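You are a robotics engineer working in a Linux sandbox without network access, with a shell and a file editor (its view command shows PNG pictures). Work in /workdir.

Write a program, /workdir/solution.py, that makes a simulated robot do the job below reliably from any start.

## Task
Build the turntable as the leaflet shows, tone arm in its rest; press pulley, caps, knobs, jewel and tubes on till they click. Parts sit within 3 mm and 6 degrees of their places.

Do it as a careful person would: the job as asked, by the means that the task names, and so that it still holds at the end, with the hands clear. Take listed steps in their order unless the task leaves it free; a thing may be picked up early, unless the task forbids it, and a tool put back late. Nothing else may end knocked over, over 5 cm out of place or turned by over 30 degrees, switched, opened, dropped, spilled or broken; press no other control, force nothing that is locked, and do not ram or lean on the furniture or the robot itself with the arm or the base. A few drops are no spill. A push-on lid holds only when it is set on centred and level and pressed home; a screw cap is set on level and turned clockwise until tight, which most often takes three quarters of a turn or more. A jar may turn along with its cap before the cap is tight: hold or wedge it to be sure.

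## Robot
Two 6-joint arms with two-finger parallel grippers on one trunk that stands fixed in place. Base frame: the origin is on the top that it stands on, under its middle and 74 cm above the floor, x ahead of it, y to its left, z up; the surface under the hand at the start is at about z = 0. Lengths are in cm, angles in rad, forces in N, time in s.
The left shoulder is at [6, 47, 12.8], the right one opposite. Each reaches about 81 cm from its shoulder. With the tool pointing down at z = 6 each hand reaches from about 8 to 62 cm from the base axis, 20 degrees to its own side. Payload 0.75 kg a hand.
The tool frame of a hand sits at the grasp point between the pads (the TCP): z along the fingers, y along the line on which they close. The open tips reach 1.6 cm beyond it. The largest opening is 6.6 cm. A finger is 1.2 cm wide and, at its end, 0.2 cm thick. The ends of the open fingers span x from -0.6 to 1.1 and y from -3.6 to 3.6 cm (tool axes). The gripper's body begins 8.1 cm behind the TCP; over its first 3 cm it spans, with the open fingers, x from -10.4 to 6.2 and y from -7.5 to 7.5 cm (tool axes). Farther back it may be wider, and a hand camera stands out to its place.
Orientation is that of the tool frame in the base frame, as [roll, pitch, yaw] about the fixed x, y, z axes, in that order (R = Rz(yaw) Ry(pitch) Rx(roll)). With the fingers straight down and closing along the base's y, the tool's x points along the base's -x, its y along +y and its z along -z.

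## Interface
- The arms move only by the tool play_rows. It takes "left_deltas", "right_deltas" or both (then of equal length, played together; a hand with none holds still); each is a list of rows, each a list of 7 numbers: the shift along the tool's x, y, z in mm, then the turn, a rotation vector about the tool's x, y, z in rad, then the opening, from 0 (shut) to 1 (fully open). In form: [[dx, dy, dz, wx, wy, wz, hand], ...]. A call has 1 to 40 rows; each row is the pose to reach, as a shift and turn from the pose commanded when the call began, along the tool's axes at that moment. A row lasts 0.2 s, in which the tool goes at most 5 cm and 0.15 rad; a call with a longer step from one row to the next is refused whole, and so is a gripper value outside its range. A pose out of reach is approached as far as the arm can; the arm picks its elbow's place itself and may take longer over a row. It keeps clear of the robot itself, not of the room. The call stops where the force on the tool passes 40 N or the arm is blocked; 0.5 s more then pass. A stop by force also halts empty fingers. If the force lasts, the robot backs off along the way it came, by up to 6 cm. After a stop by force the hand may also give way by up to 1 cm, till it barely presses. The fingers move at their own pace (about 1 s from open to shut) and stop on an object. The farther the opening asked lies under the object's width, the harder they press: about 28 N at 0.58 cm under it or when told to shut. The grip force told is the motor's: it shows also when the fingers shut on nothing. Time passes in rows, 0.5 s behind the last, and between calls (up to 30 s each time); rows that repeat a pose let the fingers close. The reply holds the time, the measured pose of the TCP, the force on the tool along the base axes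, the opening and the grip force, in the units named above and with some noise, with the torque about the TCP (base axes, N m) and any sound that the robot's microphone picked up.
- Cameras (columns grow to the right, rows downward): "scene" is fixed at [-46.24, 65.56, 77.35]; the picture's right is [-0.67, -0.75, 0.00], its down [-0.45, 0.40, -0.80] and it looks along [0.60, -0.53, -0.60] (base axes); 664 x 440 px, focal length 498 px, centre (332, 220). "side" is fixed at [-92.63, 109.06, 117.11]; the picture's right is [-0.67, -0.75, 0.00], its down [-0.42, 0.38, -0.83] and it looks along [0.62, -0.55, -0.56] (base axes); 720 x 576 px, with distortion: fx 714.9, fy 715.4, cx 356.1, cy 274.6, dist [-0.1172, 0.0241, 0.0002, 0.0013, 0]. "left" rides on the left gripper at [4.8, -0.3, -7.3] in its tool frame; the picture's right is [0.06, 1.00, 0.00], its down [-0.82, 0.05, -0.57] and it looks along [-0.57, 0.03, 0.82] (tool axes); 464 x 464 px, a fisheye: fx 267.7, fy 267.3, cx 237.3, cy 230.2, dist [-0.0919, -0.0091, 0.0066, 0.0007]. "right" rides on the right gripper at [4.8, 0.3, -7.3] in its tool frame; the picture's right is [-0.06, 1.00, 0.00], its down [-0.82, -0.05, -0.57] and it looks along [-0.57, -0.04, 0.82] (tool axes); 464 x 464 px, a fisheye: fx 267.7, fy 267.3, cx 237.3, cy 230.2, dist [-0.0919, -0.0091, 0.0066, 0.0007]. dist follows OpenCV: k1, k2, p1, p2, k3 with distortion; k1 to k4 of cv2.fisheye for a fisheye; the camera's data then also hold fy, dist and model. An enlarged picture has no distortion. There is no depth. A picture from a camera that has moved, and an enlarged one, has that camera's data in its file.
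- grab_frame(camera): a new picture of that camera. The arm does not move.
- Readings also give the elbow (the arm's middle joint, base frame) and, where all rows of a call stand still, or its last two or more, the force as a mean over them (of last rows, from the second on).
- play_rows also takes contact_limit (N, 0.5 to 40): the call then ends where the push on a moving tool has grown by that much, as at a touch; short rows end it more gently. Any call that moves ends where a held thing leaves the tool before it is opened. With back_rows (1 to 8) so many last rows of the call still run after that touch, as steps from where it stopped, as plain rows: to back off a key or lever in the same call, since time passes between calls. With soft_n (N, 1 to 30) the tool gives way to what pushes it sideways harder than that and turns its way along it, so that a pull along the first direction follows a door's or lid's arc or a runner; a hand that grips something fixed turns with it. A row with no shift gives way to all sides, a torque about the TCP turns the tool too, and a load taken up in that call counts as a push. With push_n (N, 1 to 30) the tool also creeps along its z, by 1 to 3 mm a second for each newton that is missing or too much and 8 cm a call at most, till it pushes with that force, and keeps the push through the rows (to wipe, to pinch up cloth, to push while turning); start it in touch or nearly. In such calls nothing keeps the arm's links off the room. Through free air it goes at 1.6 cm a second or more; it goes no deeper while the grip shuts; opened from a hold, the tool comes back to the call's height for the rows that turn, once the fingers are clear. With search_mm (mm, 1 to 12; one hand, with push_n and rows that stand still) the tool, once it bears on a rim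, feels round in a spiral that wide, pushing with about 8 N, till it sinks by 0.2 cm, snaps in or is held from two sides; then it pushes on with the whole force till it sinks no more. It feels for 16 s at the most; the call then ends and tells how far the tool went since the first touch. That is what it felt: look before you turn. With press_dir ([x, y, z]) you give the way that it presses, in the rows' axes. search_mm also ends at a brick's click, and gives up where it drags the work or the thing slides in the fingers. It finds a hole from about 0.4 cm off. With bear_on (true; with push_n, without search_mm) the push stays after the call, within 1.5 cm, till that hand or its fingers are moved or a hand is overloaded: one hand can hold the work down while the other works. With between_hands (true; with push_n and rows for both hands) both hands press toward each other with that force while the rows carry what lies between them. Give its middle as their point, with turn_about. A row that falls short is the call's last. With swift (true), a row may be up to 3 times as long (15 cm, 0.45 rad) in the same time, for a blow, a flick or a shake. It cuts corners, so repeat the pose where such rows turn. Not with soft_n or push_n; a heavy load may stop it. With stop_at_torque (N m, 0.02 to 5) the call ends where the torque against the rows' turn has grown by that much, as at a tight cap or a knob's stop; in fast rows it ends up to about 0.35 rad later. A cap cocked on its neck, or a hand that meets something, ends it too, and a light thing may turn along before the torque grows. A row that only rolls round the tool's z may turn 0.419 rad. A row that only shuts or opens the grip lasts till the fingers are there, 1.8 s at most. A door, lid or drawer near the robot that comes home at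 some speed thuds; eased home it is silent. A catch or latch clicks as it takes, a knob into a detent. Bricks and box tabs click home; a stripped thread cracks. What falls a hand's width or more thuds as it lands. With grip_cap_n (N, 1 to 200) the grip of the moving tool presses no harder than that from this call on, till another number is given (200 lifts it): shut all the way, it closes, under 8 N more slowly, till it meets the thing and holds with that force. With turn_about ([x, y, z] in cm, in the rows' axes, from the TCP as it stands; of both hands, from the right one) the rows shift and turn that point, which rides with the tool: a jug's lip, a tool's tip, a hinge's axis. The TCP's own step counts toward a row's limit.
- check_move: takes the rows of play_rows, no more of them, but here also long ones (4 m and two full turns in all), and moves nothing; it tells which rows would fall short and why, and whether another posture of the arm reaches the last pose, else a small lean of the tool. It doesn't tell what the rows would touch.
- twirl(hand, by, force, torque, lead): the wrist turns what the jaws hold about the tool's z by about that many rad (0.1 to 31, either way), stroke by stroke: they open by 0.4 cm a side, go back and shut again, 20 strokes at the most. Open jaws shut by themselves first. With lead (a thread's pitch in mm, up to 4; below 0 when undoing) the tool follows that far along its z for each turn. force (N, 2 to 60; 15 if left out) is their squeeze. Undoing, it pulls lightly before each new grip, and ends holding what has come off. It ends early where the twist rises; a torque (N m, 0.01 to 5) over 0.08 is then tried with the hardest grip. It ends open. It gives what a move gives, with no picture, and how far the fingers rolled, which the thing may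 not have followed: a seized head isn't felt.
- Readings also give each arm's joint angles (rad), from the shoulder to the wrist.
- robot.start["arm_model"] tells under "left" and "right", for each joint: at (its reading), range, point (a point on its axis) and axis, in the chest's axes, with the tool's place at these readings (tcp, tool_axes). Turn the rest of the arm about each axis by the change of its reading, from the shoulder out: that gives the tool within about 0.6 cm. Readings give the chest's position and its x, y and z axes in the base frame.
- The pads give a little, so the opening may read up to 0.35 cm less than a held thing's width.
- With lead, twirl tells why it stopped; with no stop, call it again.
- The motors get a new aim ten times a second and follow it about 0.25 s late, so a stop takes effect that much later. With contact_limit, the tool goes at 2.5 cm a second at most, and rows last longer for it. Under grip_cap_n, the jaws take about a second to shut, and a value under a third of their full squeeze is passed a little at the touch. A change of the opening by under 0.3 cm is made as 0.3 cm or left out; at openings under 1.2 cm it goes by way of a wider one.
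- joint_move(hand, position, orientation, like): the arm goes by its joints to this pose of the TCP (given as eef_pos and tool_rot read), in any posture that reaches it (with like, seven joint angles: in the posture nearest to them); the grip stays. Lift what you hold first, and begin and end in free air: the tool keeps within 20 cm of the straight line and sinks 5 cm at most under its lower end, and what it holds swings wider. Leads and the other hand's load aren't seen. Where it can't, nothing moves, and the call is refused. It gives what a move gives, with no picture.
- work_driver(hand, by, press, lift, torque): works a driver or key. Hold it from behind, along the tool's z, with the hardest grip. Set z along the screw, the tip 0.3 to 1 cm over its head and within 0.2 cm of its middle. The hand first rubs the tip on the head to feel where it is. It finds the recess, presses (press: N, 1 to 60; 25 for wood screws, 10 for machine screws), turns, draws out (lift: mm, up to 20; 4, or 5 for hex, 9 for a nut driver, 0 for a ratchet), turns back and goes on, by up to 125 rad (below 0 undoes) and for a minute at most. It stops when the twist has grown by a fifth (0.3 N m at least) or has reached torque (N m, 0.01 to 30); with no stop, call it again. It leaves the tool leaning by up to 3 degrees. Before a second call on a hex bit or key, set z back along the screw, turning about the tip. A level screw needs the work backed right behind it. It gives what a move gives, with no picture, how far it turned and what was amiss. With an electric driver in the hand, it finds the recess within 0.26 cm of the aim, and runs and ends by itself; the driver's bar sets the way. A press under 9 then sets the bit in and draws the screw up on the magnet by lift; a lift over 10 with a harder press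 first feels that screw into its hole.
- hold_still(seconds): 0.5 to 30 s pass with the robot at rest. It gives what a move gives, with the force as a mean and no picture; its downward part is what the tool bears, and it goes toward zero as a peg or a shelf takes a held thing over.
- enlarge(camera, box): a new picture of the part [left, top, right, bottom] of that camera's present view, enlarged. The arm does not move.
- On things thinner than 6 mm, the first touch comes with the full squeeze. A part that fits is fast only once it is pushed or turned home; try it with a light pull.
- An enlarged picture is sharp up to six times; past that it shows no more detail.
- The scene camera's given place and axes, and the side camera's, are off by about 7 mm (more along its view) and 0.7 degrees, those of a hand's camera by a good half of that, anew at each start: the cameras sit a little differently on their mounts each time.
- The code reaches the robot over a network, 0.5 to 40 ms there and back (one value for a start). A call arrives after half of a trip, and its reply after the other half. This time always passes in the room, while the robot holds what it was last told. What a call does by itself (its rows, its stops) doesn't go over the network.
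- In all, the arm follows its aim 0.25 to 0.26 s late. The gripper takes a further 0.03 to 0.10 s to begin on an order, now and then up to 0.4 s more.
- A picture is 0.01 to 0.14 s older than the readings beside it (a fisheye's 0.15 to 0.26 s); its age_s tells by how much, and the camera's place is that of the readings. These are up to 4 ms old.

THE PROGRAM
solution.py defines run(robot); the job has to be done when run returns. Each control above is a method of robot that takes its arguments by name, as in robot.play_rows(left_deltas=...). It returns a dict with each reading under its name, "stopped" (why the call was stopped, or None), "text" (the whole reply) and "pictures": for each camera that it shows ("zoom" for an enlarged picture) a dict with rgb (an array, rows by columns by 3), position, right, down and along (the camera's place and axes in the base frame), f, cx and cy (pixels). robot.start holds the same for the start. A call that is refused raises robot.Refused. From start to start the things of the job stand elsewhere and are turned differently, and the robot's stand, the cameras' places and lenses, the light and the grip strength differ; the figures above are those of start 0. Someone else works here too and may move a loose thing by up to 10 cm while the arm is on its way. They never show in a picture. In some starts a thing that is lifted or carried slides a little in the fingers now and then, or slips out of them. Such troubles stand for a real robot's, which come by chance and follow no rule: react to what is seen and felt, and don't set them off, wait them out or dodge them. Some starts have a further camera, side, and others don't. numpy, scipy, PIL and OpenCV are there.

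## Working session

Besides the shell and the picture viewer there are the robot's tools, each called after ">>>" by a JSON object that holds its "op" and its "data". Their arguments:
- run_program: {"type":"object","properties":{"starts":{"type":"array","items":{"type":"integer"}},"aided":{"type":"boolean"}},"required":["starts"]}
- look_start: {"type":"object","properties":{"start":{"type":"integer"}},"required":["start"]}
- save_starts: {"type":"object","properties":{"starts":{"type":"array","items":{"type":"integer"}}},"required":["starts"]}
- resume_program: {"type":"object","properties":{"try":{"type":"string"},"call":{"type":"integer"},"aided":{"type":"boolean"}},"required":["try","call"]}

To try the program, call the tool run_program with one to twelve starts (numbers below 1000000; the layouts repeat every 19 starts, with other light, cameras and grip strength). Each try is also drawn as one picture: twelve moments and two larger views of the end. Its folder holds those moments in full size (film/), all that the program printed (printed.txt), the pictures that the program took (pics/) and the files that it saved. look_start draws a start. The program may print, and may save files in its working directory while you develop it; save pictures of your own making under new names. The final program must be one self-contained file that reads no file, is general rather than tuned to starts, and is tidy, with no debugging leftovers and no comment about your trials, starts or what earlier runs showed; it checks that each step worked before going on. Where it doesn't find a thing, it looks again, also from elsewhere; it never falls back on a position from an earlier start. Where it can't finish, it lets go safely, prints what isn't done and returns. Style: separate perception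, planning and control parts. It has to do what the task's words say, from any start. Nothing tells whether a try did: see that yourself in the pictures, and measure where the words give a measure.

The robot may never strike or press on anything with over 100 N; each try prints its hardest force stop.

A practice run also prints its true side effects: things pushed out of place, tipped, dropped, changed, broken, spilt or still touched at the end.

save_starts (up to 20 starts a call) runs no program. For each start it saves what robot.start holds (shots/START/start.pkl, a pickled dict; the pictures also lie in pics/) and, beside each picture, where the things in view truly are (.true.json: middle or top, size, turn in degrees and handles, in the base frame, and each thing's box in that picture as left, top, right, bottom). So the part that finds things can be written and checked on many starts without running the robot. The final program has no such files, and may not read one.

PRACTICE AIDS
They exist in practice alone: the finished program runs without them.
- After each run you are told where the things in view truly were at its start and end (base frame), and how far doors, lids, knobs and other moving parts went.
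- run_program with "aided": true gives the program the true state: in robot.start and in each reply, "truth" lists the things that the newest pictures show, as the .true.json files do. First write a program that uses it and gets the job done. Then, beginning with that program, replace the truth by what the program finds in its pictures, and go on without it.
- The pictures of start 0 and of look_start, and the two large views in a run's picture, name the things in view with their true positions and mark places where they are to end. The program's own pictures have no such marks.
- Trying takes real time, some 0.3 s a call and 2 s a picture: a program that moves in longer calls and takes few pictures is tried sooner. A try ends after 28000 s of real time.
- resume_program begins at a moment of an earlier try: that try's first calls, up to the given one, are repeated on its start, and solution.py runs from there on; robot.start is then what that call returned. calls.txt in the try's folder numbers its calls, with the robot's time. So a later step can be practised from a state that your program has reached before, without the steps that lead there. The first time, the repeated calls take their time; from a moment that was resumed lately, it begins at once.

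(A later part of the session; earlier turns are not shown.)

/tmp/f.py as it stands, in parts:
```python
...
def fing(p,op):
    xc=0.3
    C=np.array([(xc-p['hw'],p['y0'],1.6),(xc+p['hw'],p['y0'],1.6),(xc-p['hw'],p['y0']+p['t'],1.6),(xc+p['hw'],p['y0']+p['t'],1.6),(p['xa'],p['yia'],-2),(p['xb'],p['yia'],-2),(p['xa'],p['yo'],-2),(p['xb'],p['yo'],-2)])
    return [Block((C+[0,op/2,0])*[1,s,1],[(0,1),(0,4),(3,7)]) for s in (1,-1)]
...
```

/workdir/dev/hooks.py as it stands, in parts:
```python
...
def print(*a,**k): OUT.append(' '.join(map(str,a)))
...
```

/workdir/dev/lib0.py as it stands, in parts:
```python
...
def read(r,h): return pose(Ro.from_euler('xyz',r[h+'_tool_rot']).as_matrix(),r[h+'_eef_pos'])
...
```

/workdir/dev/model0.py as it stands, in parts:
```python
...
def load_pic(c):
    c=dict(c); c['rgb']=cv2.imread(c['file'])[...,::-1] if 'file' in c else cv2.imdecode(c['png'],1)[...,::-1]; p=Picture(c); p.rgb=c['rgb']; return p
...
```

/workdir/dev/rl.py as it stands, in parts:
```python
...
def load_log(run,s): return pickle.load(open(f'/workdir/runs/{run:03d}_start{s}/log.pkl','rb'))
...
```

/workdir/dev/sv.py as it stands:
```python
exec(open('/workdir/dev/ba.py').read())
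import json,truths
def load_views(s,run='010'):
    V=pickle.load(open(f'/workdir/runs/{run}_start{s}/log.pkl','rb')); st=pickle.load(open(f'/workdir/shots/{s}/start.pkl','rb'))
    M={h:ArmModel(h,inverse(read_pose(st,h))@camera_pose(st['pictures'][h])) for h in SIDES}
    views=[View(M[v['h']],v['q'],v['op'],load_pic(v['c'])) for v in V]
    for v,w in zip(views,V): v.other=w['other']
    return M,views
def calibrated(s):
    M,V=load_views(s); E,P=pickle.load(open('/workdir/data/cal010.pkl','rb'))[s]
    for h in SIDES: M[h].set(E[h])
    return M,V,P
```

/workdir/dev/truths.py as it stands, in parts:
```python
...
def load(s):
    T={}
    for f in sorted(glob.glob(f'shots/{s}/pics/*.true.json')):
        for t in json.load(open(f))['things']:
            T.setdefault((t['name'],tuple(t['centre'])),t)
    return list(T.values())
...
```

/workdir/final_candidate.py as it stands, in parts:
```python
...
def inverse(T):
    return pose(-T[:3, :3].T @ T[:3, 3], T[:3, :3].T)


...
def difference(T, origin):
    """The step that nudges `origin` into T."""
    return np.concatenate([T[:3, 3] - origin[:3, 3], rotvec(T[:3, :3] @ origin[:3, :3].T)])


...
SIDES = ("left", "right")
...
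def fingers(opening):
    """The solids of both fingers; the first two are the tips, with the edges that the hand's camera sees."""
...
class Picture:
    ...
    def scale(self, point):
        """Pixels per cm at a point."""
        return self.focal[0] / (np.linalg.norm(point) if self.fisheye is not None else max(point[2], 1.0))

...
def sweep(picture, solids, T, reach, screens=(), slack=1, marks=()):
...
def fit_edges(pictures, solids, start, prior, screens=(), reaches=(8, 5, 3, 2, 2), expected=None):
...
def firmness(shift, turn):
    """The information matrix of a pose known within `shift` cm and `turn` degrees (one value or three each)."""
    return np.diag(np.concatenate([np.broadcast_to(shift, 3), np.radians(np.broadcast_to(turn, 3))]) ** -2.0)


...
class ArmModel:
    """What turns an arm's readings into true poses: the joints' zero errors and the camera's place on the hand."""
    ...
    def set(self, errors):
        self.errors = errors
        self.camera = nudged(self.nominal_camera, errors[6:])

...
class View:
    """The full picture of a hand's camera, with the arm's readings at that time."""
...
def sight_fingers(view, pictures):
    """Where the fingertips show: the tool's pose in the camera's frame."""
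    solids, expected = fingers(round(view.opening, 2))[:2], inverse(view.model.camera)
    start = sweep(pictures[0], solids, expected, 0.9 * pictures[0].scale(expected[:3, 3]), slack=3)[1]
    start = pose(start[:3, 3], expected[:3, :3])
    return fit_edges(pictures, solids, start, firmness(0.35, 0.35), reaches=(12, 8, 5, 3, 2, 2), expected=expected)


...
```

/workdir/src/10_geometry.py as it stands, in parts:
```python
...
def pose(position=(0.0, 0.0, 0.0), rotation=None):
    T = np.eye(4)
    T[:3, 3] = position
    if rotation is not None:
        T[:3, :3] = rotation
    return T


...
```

```bash
cd /workdir && cat src/30_picture.py src/20_hand.py && sed -n 1,125p src/38_view.py
```

```text
# =============================================================================
# Perception: pictures, and fitting known shapes to their edges
# =============================================================================

PIXEL_ORIGIN = -0.5
FISHEYE_RADIUS = 250.0
EDGE_NOISE, EDGE_HALF = 1.5, 5.0     # slopes of colour that count as no edge, and as half a clear one


def values_at(image, pixels):
    """An image's values at an array of pixels with two leading dimensions."""
    return cv2.remap(image, np.asarray(pixels, np.float32), None, cv2.INTER_LINEAR, borderMode=cv2.BORDER_REPLICATE)


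class Picture:
    """One picture with its lens. Points are given in the camera's frame (right, down, along)."""

    def __init__(self, data):
        rgb = np.asarray(data["rgb"], np.float32)
        self.size = np.array(rgb.shape[1::-1])
        self.focal = np.array([data["f"], data.get("fy", data["f"])])
        self.centre = np.array([data["cx"], data["cy"]]) + PIXEL_ORIGIN
        self.fisheye = np.array(data["dist"]) if data.get("model") == "fisheye" else None
        self.smooth = cv2.GaussianBlur(rgb, (0, 0), 0.9)
        self.evened = self.smooth * np.float32(np.clip(140 / (np.percentile(rgb, 75) + 1), 0.8, 2.2))

    def project(self, points):
        if self.fisheye is None:
            return points[..., :2] / np.maximum(points[..., 2:], 1e-3) * self.focal + self.centre
        radial = np.linalg.norm(points[..., :2], axis=-1, keepdims=True) + 1e-12
        return points[..., :2] / radial * self.bend(np.arctan2(radial, points[..., 2:])) * self.focal + self.centre

    def bend(self, angle):
        k, a = self.fisheye, angle * angle
        return angle * (1 + a * (k[0] + a * (k[1] + a * (k[2] + a * k[3]))))

    def rays(self, pixels):
        """Unit directions through the given pixels."""
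        flat = (np.asarray(pixels, float) - self.centre) / self.focal
        if self.fisheye is None:
            return unit(np.concatenate([flat, np.ones_like(flat[..., :1])], -1))
        table = np.linspace(0, 1.6, 400)
        angle = np.interp(np.linalg.norm(flat, axis=-1, keepdims=True), self.bend(table), table)
        return np.concatenate([unit(flat) * np.sin(angle), np.cos(angle)], -1)

    def grid(self, stride=1):
        """Unit directions through every `stride`-th pixel."""
        u, v = (np.arange(0, size, stride) + (stride - 1) / 2 for size in self.size)
        return self.rays(np.stack(np.meshgrid(u, v), -1))

    def shows(self, points, margin=3.0):
        pixels = self.project(points)
        inside = np.all((pixels > margin) & (pixels < self.size - 1 - margin), -1) & (points[..., 2] > 0.5)
        if self.fisheye is not None:
            inside &= np.linalg.norm(pixels - self.centre, axis=-1) < FISHEYE_RADIUS - margin
        return inside

    def scale(self, point):
        """Pixels per cm at a point."""
        return self.focal[0] / (np.linalg.norm(point) if self.fisheye is not None else max(point[2], 1.0))

    def trace(self, points, tangents):
        """Pixels of edge points, and the edges' normals in the picture."""
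        pixels = self.project(points)
        along = unit(self.project(points + 1e-3 * tangents) - pixels)
        return pixels, np.stack([-along[..., 1], along[..., 0]], -1)

    def find_edges(self, pixels, normals, reach):
        """For each point, the offset along its normal of the likeliest edge, and that edge's clarity (0 to 1)."""
        steps = np.arange(-reach - 1.5, reach + 1.51, 0.5)
        across = pixels[:, None] + steps[:, None] * normals[:, None]
        aside = np.stack([normals[:, 1], -normals[:, 0]], 1)[:, None] * 1.5
        left, middle, right = (values_at(self.evened, across + side * aside) for side in (-1, 0, 1))
        profile = (left + middle + right) / 3
        slope = np.linalg.norm(profile[:, 2:] - profile[:, :-2], axis=2)
        askew = np.linalg.norm(right - left, axis=2)[:, 2:-2] / 3
        before, here, after = slope[:, :-2], slope[:, 1:-1], slope[:, 2:]
        strength = np.maximum(here - 1.5 * askew - EDGE_NOISE, 0) * ((here >= before) & (here > after))
        clarity = strength / (strength + EDGE_HALF)
        best = np.argmax(clarity * np.exp(-0.8 * (steps[2:-2] / reach) ** 2), axis=1)
        before, here, after, clarity = (a[np.arange(len(best)), best] for a in (before, here, after, clarity))
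        fine = 0.25 * (before - after) / np.minimum(before - 2 * here + after, -1e-6)
        return steps[2:-2][best] + np.clip(fine, -0.25, 0.25), clarity

    @functools.lru_cache(maxsize=6)
    def edge_maps(self, slack):
        """For each of eight edge directions, how clearly such an edge lies within `slack` pixels of each pixel."""
        gx, gy = (cv2.Sobel(self.evened, cv2.CV_32F, *order, scale=1 / 8) for order in ((1, 0), (0, 1)))
        xx, xy, yy = (gx * gx).sum(2), (gx * gy).sum(2), (gy * gy).sum(2)
        maps = []
        for angle in np.arange(8) * math.pi / 8:
            c, s = math.cos(angle), math.sin(angle)
            across, along = (np.sqrt(np.maximum(a * a * xx + 2 * a * b * xy + b * b * yy, 0))
                             for a, b in ((c, s), (-s, c)))
            strength = np.maximum(across - 1.5 * along - EDGE_NOISE, 0)
            clarity = cv2.dilate(strength / (strength + EDGE_HALF), np.ones((2 * slack + 1,) * 2))
            maps.append(cv2.GaussianBlur(clarity, (0, 0), 0.5 + 0.5 * slack))
        return maps


def showing(picture, T, points, screens):
    """Which points of a thing that stands at T are in the picture and not behind the screens.

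    `screens` lists (solids, pose) of other things that may stand in the way.
    """
    keep = picture.shows(apply(T, points))
    for others, at in screens:
        keep[keep] = ~hidden_by(others, inverse(at)[:3, 3], apply(inverse(at) @ T, points[keep]))
    return keep


def edges_in(picture, solids, T, screens=(), pitch=4.0, most=900):
    """The edge points and tangents of `solids` (in their own frame) that show when they stand at T."""
    nearest = min((apply(T, solid.centre) for solid in solids), key=np.linalg.norm)
    points, tangents = visible_edges(solids, inverse(T)[:3, 3], max(pitch / picture.scale(nearest), 0.02))
    keep = np.flatnonzero(showing(picture, T, points, screens))
    keep = keep[np.unique(np.linspace(0, len(keep) - 1, min(most, len(keep))).astype(int))]
    return points[keep], tangents[keep]


def sweep(picture, solids, T, reach, screens=(), slack=1, marks=()):
    """Slides the outline of `solids` over the picture by up to `reach` pixels. Returns the best score and pose.

    `marks` pairs further points of the solids with maps that tell how well each pixel suits them.
    """
    points, tangents = edges_in(picture, solids, T, screens, most=300)
    if len(points) < 10:
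        return 0.0, T
    pixels, normals = picture.trace(apply(T, points), tangents @ T[:3, :3].T)
    bins = np.round(np.arctan2(normals[:, 1], normals[:, 0]) * 8 / math.pi).astype(int) % 8
    maps, reach = picture.edge_maps(slack), int(reach)
    scores = summed_windows([maps[k] for k in bins], pixels, reach)
    if marks:
        spots, suits = zip(*marks)
        scores = (scores + summed_windows(suits, picture.project(apply(T, spots)), reach)) / 2
    v, u = np.unravel_index(np.argmax(scores), scores.shape)
    middle = pixels.mean(0)
    turn = turn_between(*picture.rays([middle, middle + [u - reach, v - reach]]))
    return float(scores[v, u]), pose(rotation=turn) @ T


def summed_windows(maps, pixels, reach):
    """The mean of the square windows about each pixel in its map."""
    total, side = np.zeros((2 * reach + 1,) * 2, np.float32), 2 * reach + 1
    for image, (u, v) in zip(maps, np.round(pixels).astype(int) - reach):
        window = image[max(v, 0):max(v + side, 0), max(u, 0):max(u + side, 0)]
        total[max(-v, 0):, max(-u, 0):][:window.shape[0], :window.shape[1]] += window
    return total / len(pixels)


@dataclass
class Fit:
    pose: np.ndarray          # of the thing, in the camera's frame
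    information: np.ndarray   # what the edges alone tell about nudges of that pose
    support: float            # how clearly the expected edges were found, 0 to 1
    count: int                # edge points that were looked for


def fit_edges(pictures, solids, start, prior, screens=(), reaches=(8, 5, 3, 2, 2), expected=None):
    """Moves `solids` from pose `start` till their edges lie on those of the pictures (all from one viewpoint).

    `prior` is the information matrix that holds the pose near `expected`.
    """
    T, expected = start, start if expected is None else expected
    information, support, count = np.zeros((6, 6)), 0.0, 0
    for reach in reaches:
        found = []
        for picture in pictures:
            points, tangents = edges_in(picture, solids, T, screens)
            if len(points) > 5:
                pixels, normals = picture.trace(apply(T, points), tangents @ T[:3, :3].T)
                offsets, clarity = picture.find_edges(pixels, normals, reach)
                found.append((picture, points, normals, (pixels * normals).sum(1) + offsets, clarity))
        if not found:
            return Fit(T, np.zeros((6, 6)), 0.0, 0)

        def misses(at):
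            return np.concatenate([(p.project(apply(at, points)) * normals).sum(1) - levels
                                   for p, points, normals, levels, _ in found])

        clarity = np.concatenate([entry[4] for entry in found])
        miss = misses(T)
        slopes = np.stack([(misses(nudged(T, step)) - miss) / 1e-4 for step in 1e-4 * np.eye(6)], 1)
        pull, step = difference(expected, T), np.zeros(6)
        for width in (0.6 * reach, 0.4 * reach, 0.3 * reach, 0.25 * reach):
            weights = clarity ** 2 / (1 + ((miss + slopes @ step) / width) ** 2) ** 2 / (0.75 * reach) ** 2
            information = slopes.T @ (weights[:, None] * slopes)
            step = np.linalg.solve(information + prior, prior @ pull - slopes.T @ (weights * miss))
        T = nudged(T, step)
        support, count = float(np.mean(clarity * np.exp(-((miss + slopes @ step) / 1.2) ** 2))), len(miss)
    return Fit(T, information, support, count)


# =============================================================================
# The hand's shape, in the tool frame
# =============================================================================

TIP_X, TIP_Z = 0.33, 1.6      # middle of the fingertips' ends
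PINCH = np.array([TIP_X, 0.0, TIP_Z - 0.3])     # the point of the tool that is put on a part's axis
FULL_OPENING = 6.6

# Sections through one shut finger, from the tip back: (z, least x, most x, inner y, outer y).
FINGER_SECTIONS = [(TIP_Z, -0.19, 0.85, -0.01, 0.04), (-2.0, -1.5, 1.62, 0.355, 1.51),
                   (-4.8, -3.2, 3.5, 0.6, 2.8), (-7.3, -2.8, 3.0, 0.5, 2.8)]

HAND_BODY = [box((-3.4, 3.6), (-7.7, 7.7), (-9.9, -7.35)),       # rail
             box((-11.2, -3.0), (-2.5, 2.5), (-14.0, -9.0)),     # bracket
             box((-3.2, 3.2), (-3.5, 3.5), (-22.0, -9.9)),       # wrist
             box((3.0, 6.4), (-1.4, 1.4), (-9.6, -7.0))]         # camera


@functools.lru_cache(maxsize=64)
def fingers(opening):
    """The solids of both fingers; the first two are the tips, with the edges that the hand's camera sees."""
    solids = []
    for pair in zip(FINGER_SECTIONS, FINGER_SECTIONS[1:]):
        corners = np.array([(x, y + opening / 2, z) for z, x0, x1, y0, y1 in pair for y in (y0, y1) for x in (x0, x1)])
        solids += [Block(corners * [1, side, 1], [(0, 1), (0, 4), (3, 7)]) for side in (1, -1)]
    return solids


# =============================================================================
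# Perception: what a hand camera sees of the table
# =============================================================================

TABLE_SPREAD = np.array([0.1, 0.1, 0.7], np.float32)     # how far the table's hue strays from place to place


def hue(rgb):
    """Red and blue against green, and the brightness, all on a log scale."""
    level = np.log(rgb + 6.0)
    return np.stack([level[..., 0] - level[..., 1], level[..., 2] - level[..., 1], level.mean(-1)], -1)


def disc(radius):
    return cv2.getStructuringElement(cv2.MORPH_ELLIPSE, (2 * int(radius) + 1,) * 2)


def widened(mask, radius):
    return cv2.dilate(mask.astype(np.uint8), disc(radius)) > 0


def plane_hits(eye, rays, height=0.0):
    """Where rays meet a level plane; those that do not are cut off far away."""
    return eye + rays * ((height - eye[2]) / np.minimum(rays[..., 2:], -0.02))


def inside(points, area, margin=0.0):
    (x0, x1), (y0, y1) = area
    x, y = points[..., 0], points[..., 1]
    return (x > x0 + margin) & (x < x1 - margin) & (y > y0 + margin) & (y < y1 - margin)


class View:
    """The full picture of a hand's camera, with the arm's readings at that time."""

    def __init__(self, model, read, opening, picture):
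        self.model, self.read, self.opening, self.picture = model, read, opening, picture

    @property
    def side(self):
        return self.model.side

    @property
    def camera(self):
        return self.model.camera_at(self.read)

    @property
    def hand(self):
        """The hand, as a screen in the camera's way."""
        return fingers(round(self.opening, 2)) + HAND_BODY[:1], inverse(self.model.camera)

    def screens(self, solids):
        """The hand and some solids of the base frame, as screens."""
        return [self.hand, (solids, inverse(self.camera))]

    def table_hits(self, stride=1, height=0.0):
        """The points of the table behind a grid of pixels."""
        camera = self.camera
        return plane_hits(camera[:3, 3], self.picture.grid(stride) @ camera[:3, :3].T, height)

    def covered(self, solids, margin):
        """The pixels where any of the solids (in the base frame) show, widened by `margin` pixels."""
        hits = self.table_hits(2)
        mask = hidden_by(solids, self.camera[:3, 3], hits.reshape(-1, 3)).reshape(hits.shape[:2])
        return widened(cv2.resize(mask.astype(np.uint8) * 255, tuple(self.picture.size)) > 127, margin)

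    def clear(self):
        """The pixels that look past the hand."""
        solids, at = self.hand
        return self.picture.shows(10 * self.picture.grid(), 0.0) & ~self.covered(moved(solids, self.camera @ at), 7)

    def table_hue(self):
        """For each pixel, the hue that the bare table has thereabouts."""
        hues = hue(self.picture.smooth)
        bare = self.clear & inside(self.table_hits(), TABLE_AREA, 4.0)
        green = hues[bare & (hues[..., 0] < 0.05) & (hues[..., 1] < -0.08)]
        usual = np.median(green, 0) if len(green) else np.array([-0.15, -0.3, 4.6], np.float32)
        for width in (2.0, 1.0, 0.8):
            near = green[np.linalg.norm((green - usual) / TABLE_SPREAD, axis=1) < width]
            usual = near.mean(0) if len(near) else usual
        local = usual
        for _ in range(2):
            weight = ~widened(~bare | (np.linalg.norm((hues - local) / TABLE_SPREAD, axis=2) > 1), 2)
            weight = np.dstack([weight] * 3).astype(np.float32)
            total, share = (cv2.GaussianBlur(image, (0, 0), 14) for image in (hues * weight, weight))
            local = (total + 0.01 * usual) / (share + 0.01)
        return local

    def hues(self, picture):
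        """The hues of the full picture, or of an enlarged part of it, against that of the table."""
        return hue(picture.smooth) - values_at(self.table_hue, self.picture.project(picture.grid()))

    def odd(self):
        """The pixels that do not look like the bare table."""
        return np.linalg.norm(self.hues(self.picture) / TABLE_SPREAD, axis=2) > 1

    def sample(self, image, points, camera=None):
        """An image of the full picture's size at a grid of points in the base frame; 0 where it shows none."""
        local = apply(inverse(self.camera if camera is None else camera), points)
        pixels = np.where(self.picture.shows(local)[..., None], self.picture.project(local), -10.0)
        return cv2.remap(image.astype(np.float32), pixels.astype(np.float32), None, cv2.INTER_LINEAR)


def level_grid(area, cell, height=0.0):
    """Points of a level plane, in rows along x and columns along y."""
    x, y = (np.arange(low, high, cell) for low, high in area)
    return np.stack(np.broadcast_arrays(x[:, None], y[None, :], height), -1)


def best_placing(votes, grid, pattern, yaws):
    """The score and pose at which `pattern(x, y)` gathers most votes on a level grid."""
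    cell = grid[1, 0, 0] - grid[0, 0, 0]
    x, y = np.meshgrid(*[np.arange(-26.0, 26.01, cell)] * 2, indexing="ij")
    placings = []
    for yaw in yaws:
        c, s = math.cos(yaw), math.sin(yaw)
        scores = cv2.filter2D(votes, -1, pattern(x * c + y * s, y * c - x * s), borderType=cv2.BORDER_CONSTANT)
        best = np.unravel_index(np.argmax(scores), scores.shape)
        placings.append((scores[best] * cell ** 2, pose(grid[best], rot_z(yaw))))
    return max(placings, key=lambda placing: placing[0])
```

```bash
cd /workdir && cat dev/rl.py dev/hooks.py && ls runs | tail -50 && nproc
```

```text
exec(open('/workdir/dev/sv.py').read())
import os
KN={k.name:k for k in KINDS}
def load_log(run,s): return pickle.load(open(f'/workdir/runs/{run:03d}_start{s}/log.pkl','rb'))
def mkworld(d):
    W=World(); W.plinth=d['plinth']; W.stand=Block(d['stand']); W.table=d['table']; W.loose=[Part(KN[n],p) for n,p in d['loose']]; W.filled=[STEPS[i] for i in d['filled']]; return W
_vc={}
def mkview(l):
    d=l['view']
    if len(_vc)>20: _vc.clear()
    if id(d) not in _vc:
        m=ArmModel(d['h'],d['nominal']); _vc[id(d)]=(d,View(m,d['q'],d['op'],load_pic(d['c'])))
    v=_vc[id(d)][1]; v.model.set(l['errors']); return v
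def scenery(v,W,without=None):
    o=SIDES[v.side=='left']; return W.furniture()+BASE_PLATES+W.things(without)+whole_arm(o,parking(o))+arm_links(v.side,v.model.true_joints(v.read))[:2]
def mkclose(l):
    v=mkview(l); W=mkworld(l['world']); p=load_pic(l['zoom'])
    return Closeup(v,p,scenery(v,W)),W
def tdist(s,name,c):
    L=[np.array(t['centre'])-c for t in truths.load(s%19) if name in t['name']]
    return min(L,key=np.linalg.norm) if L else None
def overlay(c,parts,size=400,crop=None):
    im=np.clip(c.picture.rgb[...,::-1],0,255).astype(np.uint8); back=inverse(c.camera); x0=y0=0; w=im.shape[1]
    if crop:
        loc=apply(back,parts[0].centre); m=c.picture.project(loc); w=int(min(2*crop*c.picture.scale(loc),im.shape[0])); x0,y0=np.clip(m-w/2,0,im.shape[0]-w).astype(int); im=im[y0:y0+w,x0:x0+w]
    k=size/w; im=cv2.resize(im,(size,size),interpolation=cv2.INTER_CUBIC)
    for p,col in zip(parts,[(0,0,255),(255,0,0),(0,255,255)]*9):
        pts=edges_in(c.picture,p.kind.solids,back@p.pose,c.screens,pitch=7/k)[0]
        for u in (c.picture.project(apply(back@p.pose,pts))+0.5-[x0,y0])*k: cv2.circle(im,tuple(u.astype(int).tolist()),1,col,-1)
    return im
def crop(l,point,r,size=250,text=''):
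    v=mkview(l); pic=load_pic(l['zoom']) if l['what']=='zoom' else v.picture; loc=apply(inverse(v.camera),point); m=pic.project(loc); w=max(int(2*r*pic.scale(loc)),8)
    im=cv2.resize(cv2.getRectSubPix(np.clip(pic.rgb[...,::-1],0,255).astype(np.uint8).copy(),(w,w),tuple(map(float,m))),(size,size),interpolation=cv2.INTER_CUBIC)
    cv2.putText(im,text or str(l['n']),(3,14),0,0.5,(0,255,255),1); return im
def sheet(ims,n,path='/tmp/a.png'):
    ims=ims+[ims[0]*0]*(-len(ims)%n); cv2.imwrite(path,np.vstack([np.hstack(ims[i:i+n]) for i in range(0,len(ims),n)]))


# ---- development hooks (never in the final program)
import pickle, time, traceback, base64, zlib
LOG=[]; CALLS=[]; DEV={}; RESUME=None
OUT=[]
import faulthandler; FAULT=open('fault.txt','w'); faulthandler.enable(FAULT)
def print(*a,**k): OUT.append(' '.join(map(str,a)))
def say(*a): print(*[np.round(x,2).tolist() if isinstance(x,(np.ndarray,float,np.floating)) else x for x in a])
def pack(c):
    c=dict(c); c['png']=cv2.imencode('.png',np.asarray(c.pop('rgb'))[...,::-1])[1]; return c
def hook(owner,name):
    def deco(f):
        old=owner[name] if isinstance(owner,dict) else getattr(owner,name)
        new=lambda *a,**k: f(old,*a,**k)
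        owner.__setitem__(name,new) if isinstance(owner,dict) else setattr(owner,name,new)
    return deco
@hook(Picture,'__init__')
def _(old,self,data): old(self,data); self.data=data
def vdump(view):
    if not hasattr(view,'dump'): view.dump=dict(h=view.side,q=view.read,op=view.opening,c=pack(view.picture.data),nominal=view.model.nominal_camera)
    return dict(view=view.dump,errors=view.model.errors.copy())
def wdump(w): return dict(plinth=w.plinth,stand=w.stand.corners,table=w.table,loose=[(p.kind.name,p.pose.copy()) for p in w.loose],filled=[STEPS.index(s) for s in w.filled])
def log(what,view=None,**k): LOG.append(dict(what=what,n=len(CALLS),step=DEV.get('step'),world=wdump(DEV['rig'].world),**(vdump(view) if view else {}),**k))
class Counting:
    def __init__(self,robot): self._r=robot
    def __getattr__(self,name):
        f=getattr(self._r,name)
        if name in('start','Refused') or not callable(f): return f
        def g(**k):
            c=dict(name=name,step=DEV.get('step'),phase=DEV.get('phase')); CALLS.append(c); r=f(**k)
            if name in('play_rows','joint_move'):
                c.update({x:r.get(x) for x in('time_s','stopped','heard')})
                if r['stopped'] or r.get('heard') not in(None,'snap'): say('   !',len(CALLS),c['phase'],(r['stopped'] or '')[:90],r.get('heard'))
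                if 'short' in r['text']: say('   ! short',len(CALLS),c['phase'],r['text'][max(0,r['text'].index('short')-80):][:200].replace('\n',' | '))
            if name=='check_move': c['text']=r['text']
            if r.get('truth'): c['truth']=r['truth']
            faulthandler.dump_traceback_later(900,file=FAULT)
            return r
        return g
@hook(Arm,'jump')
def _(old,self,q):
    if self.aim is not None: say('   jump',self.side,len(CALLS),np.degrees(self.aim-self.read))
    old(self,q)
@hook(Rig,'__init__')
def _(old,self,robot,world): DEV['rig']=self; old(self,robot,world)
@hook(Arm,'note')
def _(old,self,r):
    old(self,r); s=self.side
    if CALLS: CALLS[-1].update(side=s,aim=None if self.aim is None else self.aim.copy(),read=self.read,op=self.opening,F=r[s+'_contact_force'],T=r[s+'_wrist_torque'],grip=r[s+'_grip_force'])
@hook(Rig,'look')
def _(old,self,side):
    v=old(self,side); a=self.arms[side]; log('look',v,phase=DEV.get('phase'),load=a.load and (a.load.kind.name,a.load.pose.copy())); return v
@hook(Rig,'zoom')
def _(old,self,view,point,radius):
    p=old(self,view,point,radius); log('zoom',view,zoom=pack(p.data),point=point,radius=radius); return p
def phased(cls,name):
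    @hook(cls,name)
    def _(old,*a,**k):
        was=DEV.get('phase'); DEV['phase']=name
        try: return old(*a,**k)
        finally: DEV['phase']=was
for n in('pick','put_down','insert','poke','slide_down','press_home','check_fitted','empty_hand','let_go'): phased(Fitter,n)
for n in('search','calibrate','search_tiles'): phased(Scout,n)
def snapshot(f):
    r=f.rig; return dict(world=wdump(r.world),working=r.working,arms={s:dict(nominal=a.model.nominal_camera,errors=a.model.errors.copy(),aim=a.aim.copy(),jaws=a.jaws,trim=a.trim.copy(),known=a.aim_known) for s,a in r.arms.items()})
@hook(Fitter,'fit')
def _(old,self,seat):
    i=DEV['step']=STEPS.index(seat)
    if self.world.is_done(seat) or i<DEV.get('from',0): return
    if i>=DEV.get('until',99): raise Defeat('dev stop')
    log('step',state=snapshot(self)); say(i,seat.kind.name,'call',len(CALLS)); return old(self,seat)
@hook(Fitter,'choose')
def _(old,self,*a):
    t=time.process_time(); m=old(self,*a); say(' move',m.part.kind.name if m.part.kind is not STEPS[DEV['step']].kind else '',m.grip.side,m.grip.hold.spin,m.grip.tilt,'up' if m.part.pose[2,2]>.7 else 'DOWN' if m.part.pose[2,2]<-.7 else 'ly','seat' if m.seat else 'relay',m.part.centre,'cost',m.cost,'cpu',round(time.process_time()-t)); log('move',kind=m.part.kind.name,pose=m.part.pose.copy(),pick=m.pick,place=m.place); return m
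@hook(Closeup,'refine')
def _(old,self,part):
    s=old(self,part)
    if DEV.get('phase')=='pick': say(' hover',s.score,s.part.centre)
    return s
@hook(globals(),'sight_held')
def _(old,view,load):
    g,f=old(view,load); d=difference(g,load.pose); say(' held',f.support,d[:3],np.degrees(d[3:]).round(0)); return g,f
@hook(globals(),'fit_edges')
def _(old,*a,**k): f=old(*a,**k); DEV.setdefault('fits',[]).append(f.support); del DEV['fits'][:-9]; return f
@hook(globals(),'showing_through')
def _(old,*a): DEV['thru']=r=old(*a); return r
@hook(globals(),'sight_fitted')
def _(old,view,pic,world,seat):
    d=old(view,pic,world,seat); n=len(np.arange(0.0, seat.mouth - seat.height + 0.4, 0.8)); say(' after',max(DEV['fits'][-n:]),DEV['thru'],*(('NONE',) if d is None else (d[:3],np.degrees(d[3:]).round(0)))); return d
@hook(Fitter,'slide_down')
def _(old,self,arm,way,*a):
    k=len(CALLS); off=lambda q: way.foot(tool_pose(arm.side,arm.model.true_joints(q)))-way.home[:3,3]
    try: return old(self,arm,way,*a)
    finally: say(' down',off(CALLS[k-1]['read']),[round(float(off(c['read'])[2]),2) for c in CALLS[k:] if 'read' in c],off(arm.read)[:2]); DEV['way']=way
@hook(Fitter,'press_home')
def _(old,self,arm,tool,point,pushes):
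    k=len(CALLS); off=lambda q: apply(tool_pose(arm.side,arm.model.true_joints(q)),point)-apply(tool,point)
    try: return old(self,arm,tool,point,pushes)
    finally: say(' press',*[' '.join([','.join(str(int(x)) for x in c['F']),'('+','.join(str(int(round(100*x))) for x in off(c['read']))+')',c['heard'] or '']) for c in CALLS[k-1:] if 'read' in c],'CLICK' if self.rig.clicked else '')
@hook(Planner,'best_poke')
def _(old,self):
    r=old(self); say(' poke',r and r[0]); return r
for nm in('survey','find_again','search_tiles'):
  @hook(Scout,nm)
  def _(old,self,*a,nm=nm,**k):
    n=len(CALLS); m=[x.name for x in self.world.missing()]; r=old(self,*a,**k); say(' search',nm,m if len(m)<5 else len(m),'->',[x.name for x in self.world.missing()],'calls',len(CALLS)-n); return r
def truly(p):
    T=[t for c in CALLS[-14:] for t in c.get('truth',[]) if p.kind.name in t['name'] and math.dist(t['centre'],p.centre)<1.5]
    return f"TRUE{T[-1]['tilt']}" if T else ''
def told(p): return f'{p.kind.name} t{np.degrees(np.arccos(p.pose[2,2].clip(-1,1))):.0f} {p.centre.round(1).tolist()} {truly(p)}'
@hook(Scout,'believe')
def _(old,self,S,fallen):
    n=len(self.hints); r=old(self,S,fallen)
    if len(self.hints)>n: s=self.hints[-1]; say('  hint',told(s.part),f'e{s.edges:.2f} c{s.colours:.2f} g{s.ground:.2f}={s.score:.2f}','call',len(CALLS))
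    return r
@hook(Inquiry,'verdict')
def _(old,self):
    r=old(self); say('  verdict',len(self.closeups),r[0] and told(r[0]),r[1],r[2],'call',len(CALLS)); return r
@hook(Arm,'play')
def _(old,self,aims):
    try: old(self,aims)
    finally: CALLS[-1]['aim2']=self.aim.copy()
@hook(globals(),'run')
def _(old,robot):
    try:
        if RESUME:
            S=pickle.loads(zlib.decompress(base64.b64decode(RESUME))); KN={k.name:k for k in KINDS}; CALLS.extend(dict(name='old',step=None) for _ in range(S['n']))
            def begin(rig):
                W,d=rig.world,S['world']; W.plinth=d['plinth']; W.stand=Block(d['stand']); W.table=d['table']; W.loose=[Part(KN[n],p) for n,p in d['loose']]; W.filled=[STEPS[i] for i in d['filled']]; W.clicked=[s for s in W.filled if STEPS.index(s) not in S.get('unclicked',())]; rig.working=S['working']
                for s,a in rig.arms.items():
                    d=S['arms'][s]; a.model.nominal_camera=d['nominal']; a.model.set(d['errors']); a.aim,a.jaws,a.trim,a.aim_known=d['aim'],d['jaws'],d['trim'],d['known']
            robot.start.setdefault('pictures',{})
            for s in SIDES: robot.start['pictures'].setdefault(s,dict(position=[0,0,0],right=[1,0,0],down=[0,1,0],along=[0,0,1]))
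            Rig.begin=begin; Scout.survey=lambda self: self.last_view.update({s:self.rig.look(s) for s in SIDES})
        old(Counting(robot))
    except Exception: print(traceback.format_exc()[-900:])
    log('end'); pickle.dump(LOG,open('log.pkl','wb')); pickle.dump(CALLS,open('calls.pkl','wb'))
    import resource; print('rss MB',resource.getrusage(resource.RUSAGE_SELF).ru_maxrss//1024); OUT[-2:]=OUT[:-3:-1]
    open('dev.txt','w').write('\n'.join(OUT)+'\n'); import sys; sys.stdout.write(OUT[-1][:150])
046_start60
047_start72
047_start73
047_start74
047_start75
047_start76
047_start77
047_start78
047_start79
047_start80
047_start81
047_start82
047_start83
048_start60
048_start62
048_start64
048_start65
048_start66
048_start69
048_start70
048_start72
049_start84
049_start85
049_start86
049_start87
049_start88
049_start89
049_start90
049_start91
049_start92
049_start93
049_start94
049_start95
050_start100
050_start101
050_start102
050_start103
050_start96
050_start97
050_start98
050_start99
051_start104
051_start105
051_start106
051_start107
051_start108
051_start109
051_start110
051_start111
052_start110
2
```

```bash
cd /workdir && cat > /tmp/c2.py <<'E'
exec(open('/workdir/dev/cal.py').read())
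import glob,time
L=load_log(52,110)
looks=[l for l in L if l['what']=='look' and l['phase']=='calibrate']
for l in looks:
    d=l['view']; v=View(ArmModel(d['h'],d['nominal']),d['q'],d['op'],load_pic(d['c']))
    t=time.time(); f=sight_fingers(v,[v.picture]); dd=difference(f.pose,inverse(v.model.camera))
    print(v.side,v.opening,round(f.support,2),f.count,dd[:3].round(2),np.degrees(dd[3:]).round(2),round(time.time()-t,2))
E
python3 /tmp/c2.py; ls runs/*/log.pkl | awk -F/ '{print $2}' | tr '\n' ' '; grep -n "sight_fingers" src/*.py
```

```text
left 6.61 0.39 124 [0.06 0.69 0.26] [-0.02 -0.01  0.  ] 0.04
left 6.61 0.55 126 [0.15 0.55 0.13] [ 0.03  0.01 -0.06] 0.04
left 6.61 0.48 124 [0.15 0.54 0.14] [ 0.02 -0.   -0.05] 0.04
left 6.61 0.61 118 [-0.21  0.5   0.68] [ 0.03 -0.   -0.31] 0.04
left 6.61 0.84 114 [-0.11  0.4   1.07] [-0.03 -0.08  0.11] 0.04
left 6.61 0.75 114 [-0.11  0.4   1.07] [-0.02 -0.07  0.11] 0.04
right 6.61 0.51 126 [-0.16  0.34  0.13] [-0.01 -0.01  0.01] 0.04
right 6.61 0.53 124 [0.33 0.33 0.16] [-0.07  0.06  0.05] 0.03
right 6.61 0.34 124 [-0.09  0.48  0.19] [-0.03  0.01  0.  ] 0.03
right 6.61 0.33 124 [-0.09  0.48  0.19] [-0.05  0.   -0.01] 0.03
right 6.61 0.52 124 [0.33 0.33 0.16] [-0.06  0.05  0.05] 0.03
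005_start1 005_start14 005_start18 005_start3 006_start1 007_start1 007_start14 008_start1 009_start1 010_start0 010_start1 010_start14 010_start18 010_start3 010_start7 011_start2 011_start4 011_start5 011_start6 012_start1 013_start1 013_start2 013_start5 013_start6 015_start0 015_start1 015_start3 015_start4 015_start5 015_start6 015_start7 015_start8 017_start10 017_start11 017_start12 017_start2 017_start3 017_start5 017_start7 017_start9 019_start13 019_start14 019_start15 019_start16 019_start17 019_start18 019_start5 020_start5 021_start5 022_start5 023_start5 024_start5 025_start5 026_start5 027_start14 028_start14 029_start14 030_start15 031_start5 032_start10 033_start22 033_start24 033_start26 033_start28 033_start29 033_start31 033_start32 033_start33 033_start35 034_start21 035_start1 035_start12 035_start4 035_start8 036_start13 036_start17 036_start2 036_start6 037_start36 037_start37 037_start38 037_start39 037_start40 037_start41 037_start42 037_start43 037_start44 037_start45 037_start46 037_start47 038_start0 038_start1 038_start10 038_start3 038_start4 038_start5 038_start7 038_start8 039_start8 040_start1 041_start48 041_start49 041_start50 041_start51 041_start52 041_start53 041_start54 041_start55 041_start56 041_start57 041_start58 041_start59 042_start53 043_start48 043_start49 043_start50 043_start51 043_start54 043_start55 043_start57 043_start58 044_start60 044_start61 044_start62 044_start63 044_start64 044_start65 044_start66 044_start67 044_start68 044_start69 044_start70 044_start71 045_start69 046_start60 047_start72 047_start75 047_start77 047_start78 047_start79 047_start80 047_start81 047_start82 047_start83 048_start60 048_start62 048_start64 048_start65 048_start66 048_start69 048_start70 048_start72 049_start85 049_start86 049_start88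 049_start90 049_start91 049_start92 049_start93 049_start95 050_start100 050_start101 050_start102 050_start103 050_start96 050_start97 050_start98 050_start99 052_start110 src/38_view.py:126:def sight_fingers(view, pictures):
src/70_scout.py:52:                    self.calibration.add_fingers(side, sight_fingers(view, [view.picture]))
```

```bash
cd /workdir && grep -n "def nudged" -A8 src/10_geometry.py && grep -n "def difference" -A6 src/10_geometry.py && cat > /tmp/c3.py <<'E'
exec(open('/workdir/dev/cal.py').read())
import glob,time,re
def sf(view):
    picture=view.picture
    solids, expected = fingers(round(view.opening, 2))[:2], inverse(view.model.nominal_camera)
    fits=[]
    for depth in np.arange(-1.5,1.51,0.5):
        at=pose((0,0,depth))@expected
        start = sweep(picture, solids, at, 1.2 * picture.scale(at[:3, 3]), slack=3)[1]
        start = pose(start[:3, 3], expected[:3, :3])
        fits.append(fit_edges([picture], solids, start, firmness((0.35,0.35,0.6), 0.35), reaches=(8, 5, 3, 2, 2), expected=expected))
    return max(fits,key=lambda f:f.support)
seen={}; R={}
for p in sorted(glob.glob('runs/0[3-5]*_start*/log.pkl')):
    run,s=map(int,re.findall(r'\d+',p)[:2])
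    if s in seen or run<33: continue
    try: L=load_log(run,s)
    except Exception as e: continue
    looks=[l for l in L if l['what']=='look' and l.get('phase')=='calibrate']
    if not looks: continue
    seen[s]=run
    for side in SIDES:
        out=[]
        for l in looks:
            d=l['view']
            if d['h']!=side: continue
            v=View(ArmModel(d['h'],d['nominal']),d['q'],d['op'],load_pic(d['c']))
            f0=sight_fingers(v,[v.picture]); f=sf(v); e=inverse(v.model.camera)
            out.append((f0.support,*difference(f0.pose,e)[:3],f.support,*difference(f.pose,e)[:3]))
        fin=[l for l in L if l['what']=='look' and l['view']['h']==side][-1]; m=ArmModel(side,fin['view']['nominal']); m.set(fin['errors'])
        R[s,side]=(np.array(out),difference(inverse(m.camera),e)[:3])
pickle.dump((R,seen),open('/tmp/fing.pkl','wb'))
E
time python3 /tmp/c3.py; cat > /tmp/c4.py <<'E'
import pickle,numpy as np
np.set_printoptions(suppress=True,linewidth=200,precision=2)
R,seen=pickle.load(open('/tmp/fing.pkl','rb')); B=[]
for k,(o,fin) in R.items():
    b=o[np.argmax(o[:,4])]; B.append(b[4:]); ok=np.linalg.norm(o[:,5:]-b[5:],axis=1)<.08; ok0=np.linalg.norm(o[:,1:4]-b[5:],axis=1)<.08
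    if not ok.all() or np.linalg.norm(fin-b[5:])>.1: print(k,b[4:],'new',ok.astype(int),o[:,4],'old',ok0.astype(int),'used-best',fin-b[5:])
B=np.array(B); print(len(B),B.mean(0),B.std(0),B.min(0),B.max(0))
E
python3 /tmp/c4.py
```

```text
46:def nudged(T, step):
47-    """T shifted by step[:3] and turned about its own origin by step[3:], both in the outer axes."""
48-    return pose(T[:3, 3] + step[:3], rot(step[3:]) @ T[:3, :3])
49-
50-
51-def difference(T, origin):
52-    """The step that nudges `origin` into T."""
53-    return np.concatenate([T[:3, 3] - origin[:3, 3], rotvec(T[:3, :3] @ origin[:3, :3].T)])
54-
51:def difference(T, origin):
52-    """The step that nudges `origin` into T."""
53-    return np.concatenate([T[:3, 3] - origin[:3, 3], rotvec(T[:3, :3] @ origin[:3, :3].T)])
54-
55-
56-def unit(vector):
57-    return vector / (np.linalg.norm(vector, axis=-1, keepdims=True) + 1e-12)
(33, 'left') [ 0.76  0.16 -0.3  -0.86] new [1 1 1 1 1 1] [0.72 0.72 0.76 0.74 0.7  0.75] old [0 0 1 1 1 1] used-best [-0.09 -0.12  0.31]
(33, 'right') [ 0.82  0.    0.21 -0.76] new [1 1 1 1 1] [0.82 0.7  0.78 0.71 0.72] old [0 1 1 1 1] used-best [ 0.05 -0.07  0.23]
(4, 'left') [ 0.82  0.07 -0.17 -0.81] new [1 1 1 1 1 1] [0.69 0.82 0.69 0.77 0.82 0.79] old [0 0 1 1 1 1] used-best [-0.06 -0.07  0.23]
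(8, 'left') [ 0.77  0.01 -0.02 -0.71] new [1 1 1 1 1 1] [0.69 0.67 0.67 0.66 0.77 0.76] old [1 1 1 1 1 1] used-best [-0.01 -0.05  0.1 ]
(2, 'left') [ 0.87 -0.17  0.42  1.04] new [1 1 1 1 1 1] [0.66 0.87 0.68 0.84 0.79 0.83] old [0 0 0 0 0 1] used-best [ 0.16  0.01 -0.37]
(42, 'left') [ 0.83  0.3  -0.21 -0.73] new [1 1 1 1 1 1] [0.66 0.81 0.7  0.74 0.83 0.8 ] old [0 0 1 1 1 1] used-best [-0.09 -0.1   0.32]
(50, 'right') [ 0.82  0.29 -0.24  0.63] new [1 1 1 1 1 1] [0.81 0.82 0.82 0.8  0.72 0.78] old [1 1 1 1 1 1] used-best [-0.01  0.03 -0.1 ]
(52, 'left') [ 0.85  0.04  0.4  -1.13] new [1 1 1 1 1 1] [0.73 0.81 0.83 0.85 0.81 0.84] old [0 0 0 0 0 0] used-best [-0.1  -0.14  0.37]
(53, 'left') [ 0.8   0.21 -0.32 -0.81] new [1 1 1 1 1 1] [0.7  0.8  0.79 0.77 0.75 0.76] old [0 0 1 1 1 1] used-best [-0.06 -0.09  0.25]
(57, 'left') [ 0.86  0.01  0.38 -1.12] new [1 1 1 1 1 1] [0.75 0.69 0.75 0.83 0.86 0.83] old [0 0 0 0 0 0] used-best [ 0.02 -0.11  0.37]
(57, 'right') [ 0.81  0.23  0.26 -1.01] new [1 1 1 1 1] [0.57 0.81 0.73 0.76 0.78] old [0 0 0 0 0] used-best [-0.08 -0.08  0.29]
(59, 'right') [ 0.85 -0.04  0.03  1.1 ] new [1 1 1 1 1] [0.81 0.85 0.73 0.8  0.84] old [0 0 0 0 0] used-best [-0.19  0.01 -0.42]
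(65, 'right') [ 0.76 -0.36  0.2  -0.73] new [1 1 1 1 1] [0.76 0.74 0.72 0.68 0.64] old [0 0 0 0 0] used-best [ 0.05 -0.06  0.21]
(66, 'left') [ 0.82 -0.1  -0.05 -0.88] new [1 1 1 1 1 1] [0.69 0.76 0.7  0.75 0.78 0.82] old [0 0 0 1 1 1] used-best [-0.01 -0.03  0.12]
(68, 'left') [ 0.81  0.28 -0.13 -0.43] new [1 1 1 1 1 1] [0.8  0.81 0.78 0.76 0.81 0.65] old [1 1 1 1 1 1] used-best [-0.02 -0.03  0.1 ]
(72, 'right') [ 0.68 -0.07 -0.09 -1.31] new [1 1 1 1 1] [0.67 0.62 0.6  0.65 0.68] old [0 0 0 0 0] used-best [ 0.1  -0.14  0.36]
(78, 'left') [ 0.81 -0.   -0.07  0.17] new [0 1 1 1 1 1] [0.55 0.78 0.67 0.81 0.64 0.8 ] old [0 1 1 1 1 1] used-best [-0.02 -0.    0.02]
(81, 'left') [ 0.78 -0.39 -0.29 -1.53] new [1 1 1 1 1 1] [0.71 0.7  0.64 0.73 0.78 0.67] old [0 0 0 0 0 0] used-best [-0.22 -0.29  0.69]
(93, 'right') [ 0.82 -0.18  0.17 -0.67] new [1 1 1 1 1] [0.76 0.76 0.82 0.74 0.72] old [0 1 1 1 1] used-best [ 0.05 -0.06  0.18]
(95, 'left') [ 0.8  -0.34 -0.   -1.38] new [1 1 0 1 1 1] [0.69 0.68 0.61 0.79 0.8  0.73] old [0 0 0 0 0 0] used-best [ 0.07 -0.07  0.25]
(95, 'right') [ 0.82 -0.11  0.19 -0.37] new [1 1 1 1 1] [0.51 0.77 0.81 0.8  0.82] old [1 1 1 1 1] used-best [ 0.   -0.06  0.09]
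(100, 'right') [ 0.81 -0.21  0.06 -1.22] new [1 1 1 1 1] [0.81 0.81 0.75 0.73 0.77] old [0 0 0 0 0] used-best [ 0.07 -0.06  0.24]
(101, 'left') [ 0.77  0.02 -0.39 -0.83] new [1 1 1 1 1 1] [0.7  0.64 0.7  0.76 0.7  0.77] old [0 0 1 1 1 1] used-best [-0.05 -0.09  0.25]
(101, 'right') [ 0.79  0.02 -0.22 -1.14] new [1 1 1 1 1] [0.76 0.76 0.79 0.73 0.79] old [0 0 0 0 0] used-best [ 0.12 -0.1   0.37]
(110, 'left') [ 0.88 -0.11  0.4   1.07] new [1 1 1 1 1 1] [0.71 0.88 0.85 0.84 0.85 0.77] old [0 0 0 0 1 1] used-best [ 0.18  0.07 -0.53]
(110, 'right') [0.84 0.1  0.15 1.09] new [1 1 1 1 1] [0.77 0.73 0.61 0.74 0.84] old [0 0 0 0 0] used-best [-0.21  0.1  -0.65]
170 [ 0.82 -0.04  0.01 -0.06] [0.03 0.25 0.24 0.52] [ 0.68 -0.63 -0.66 -1.53] [0.89 0.55 0.59 1.1 ]
real	1m43.670s
user	1m33.285s
sys	0m2.474s
```

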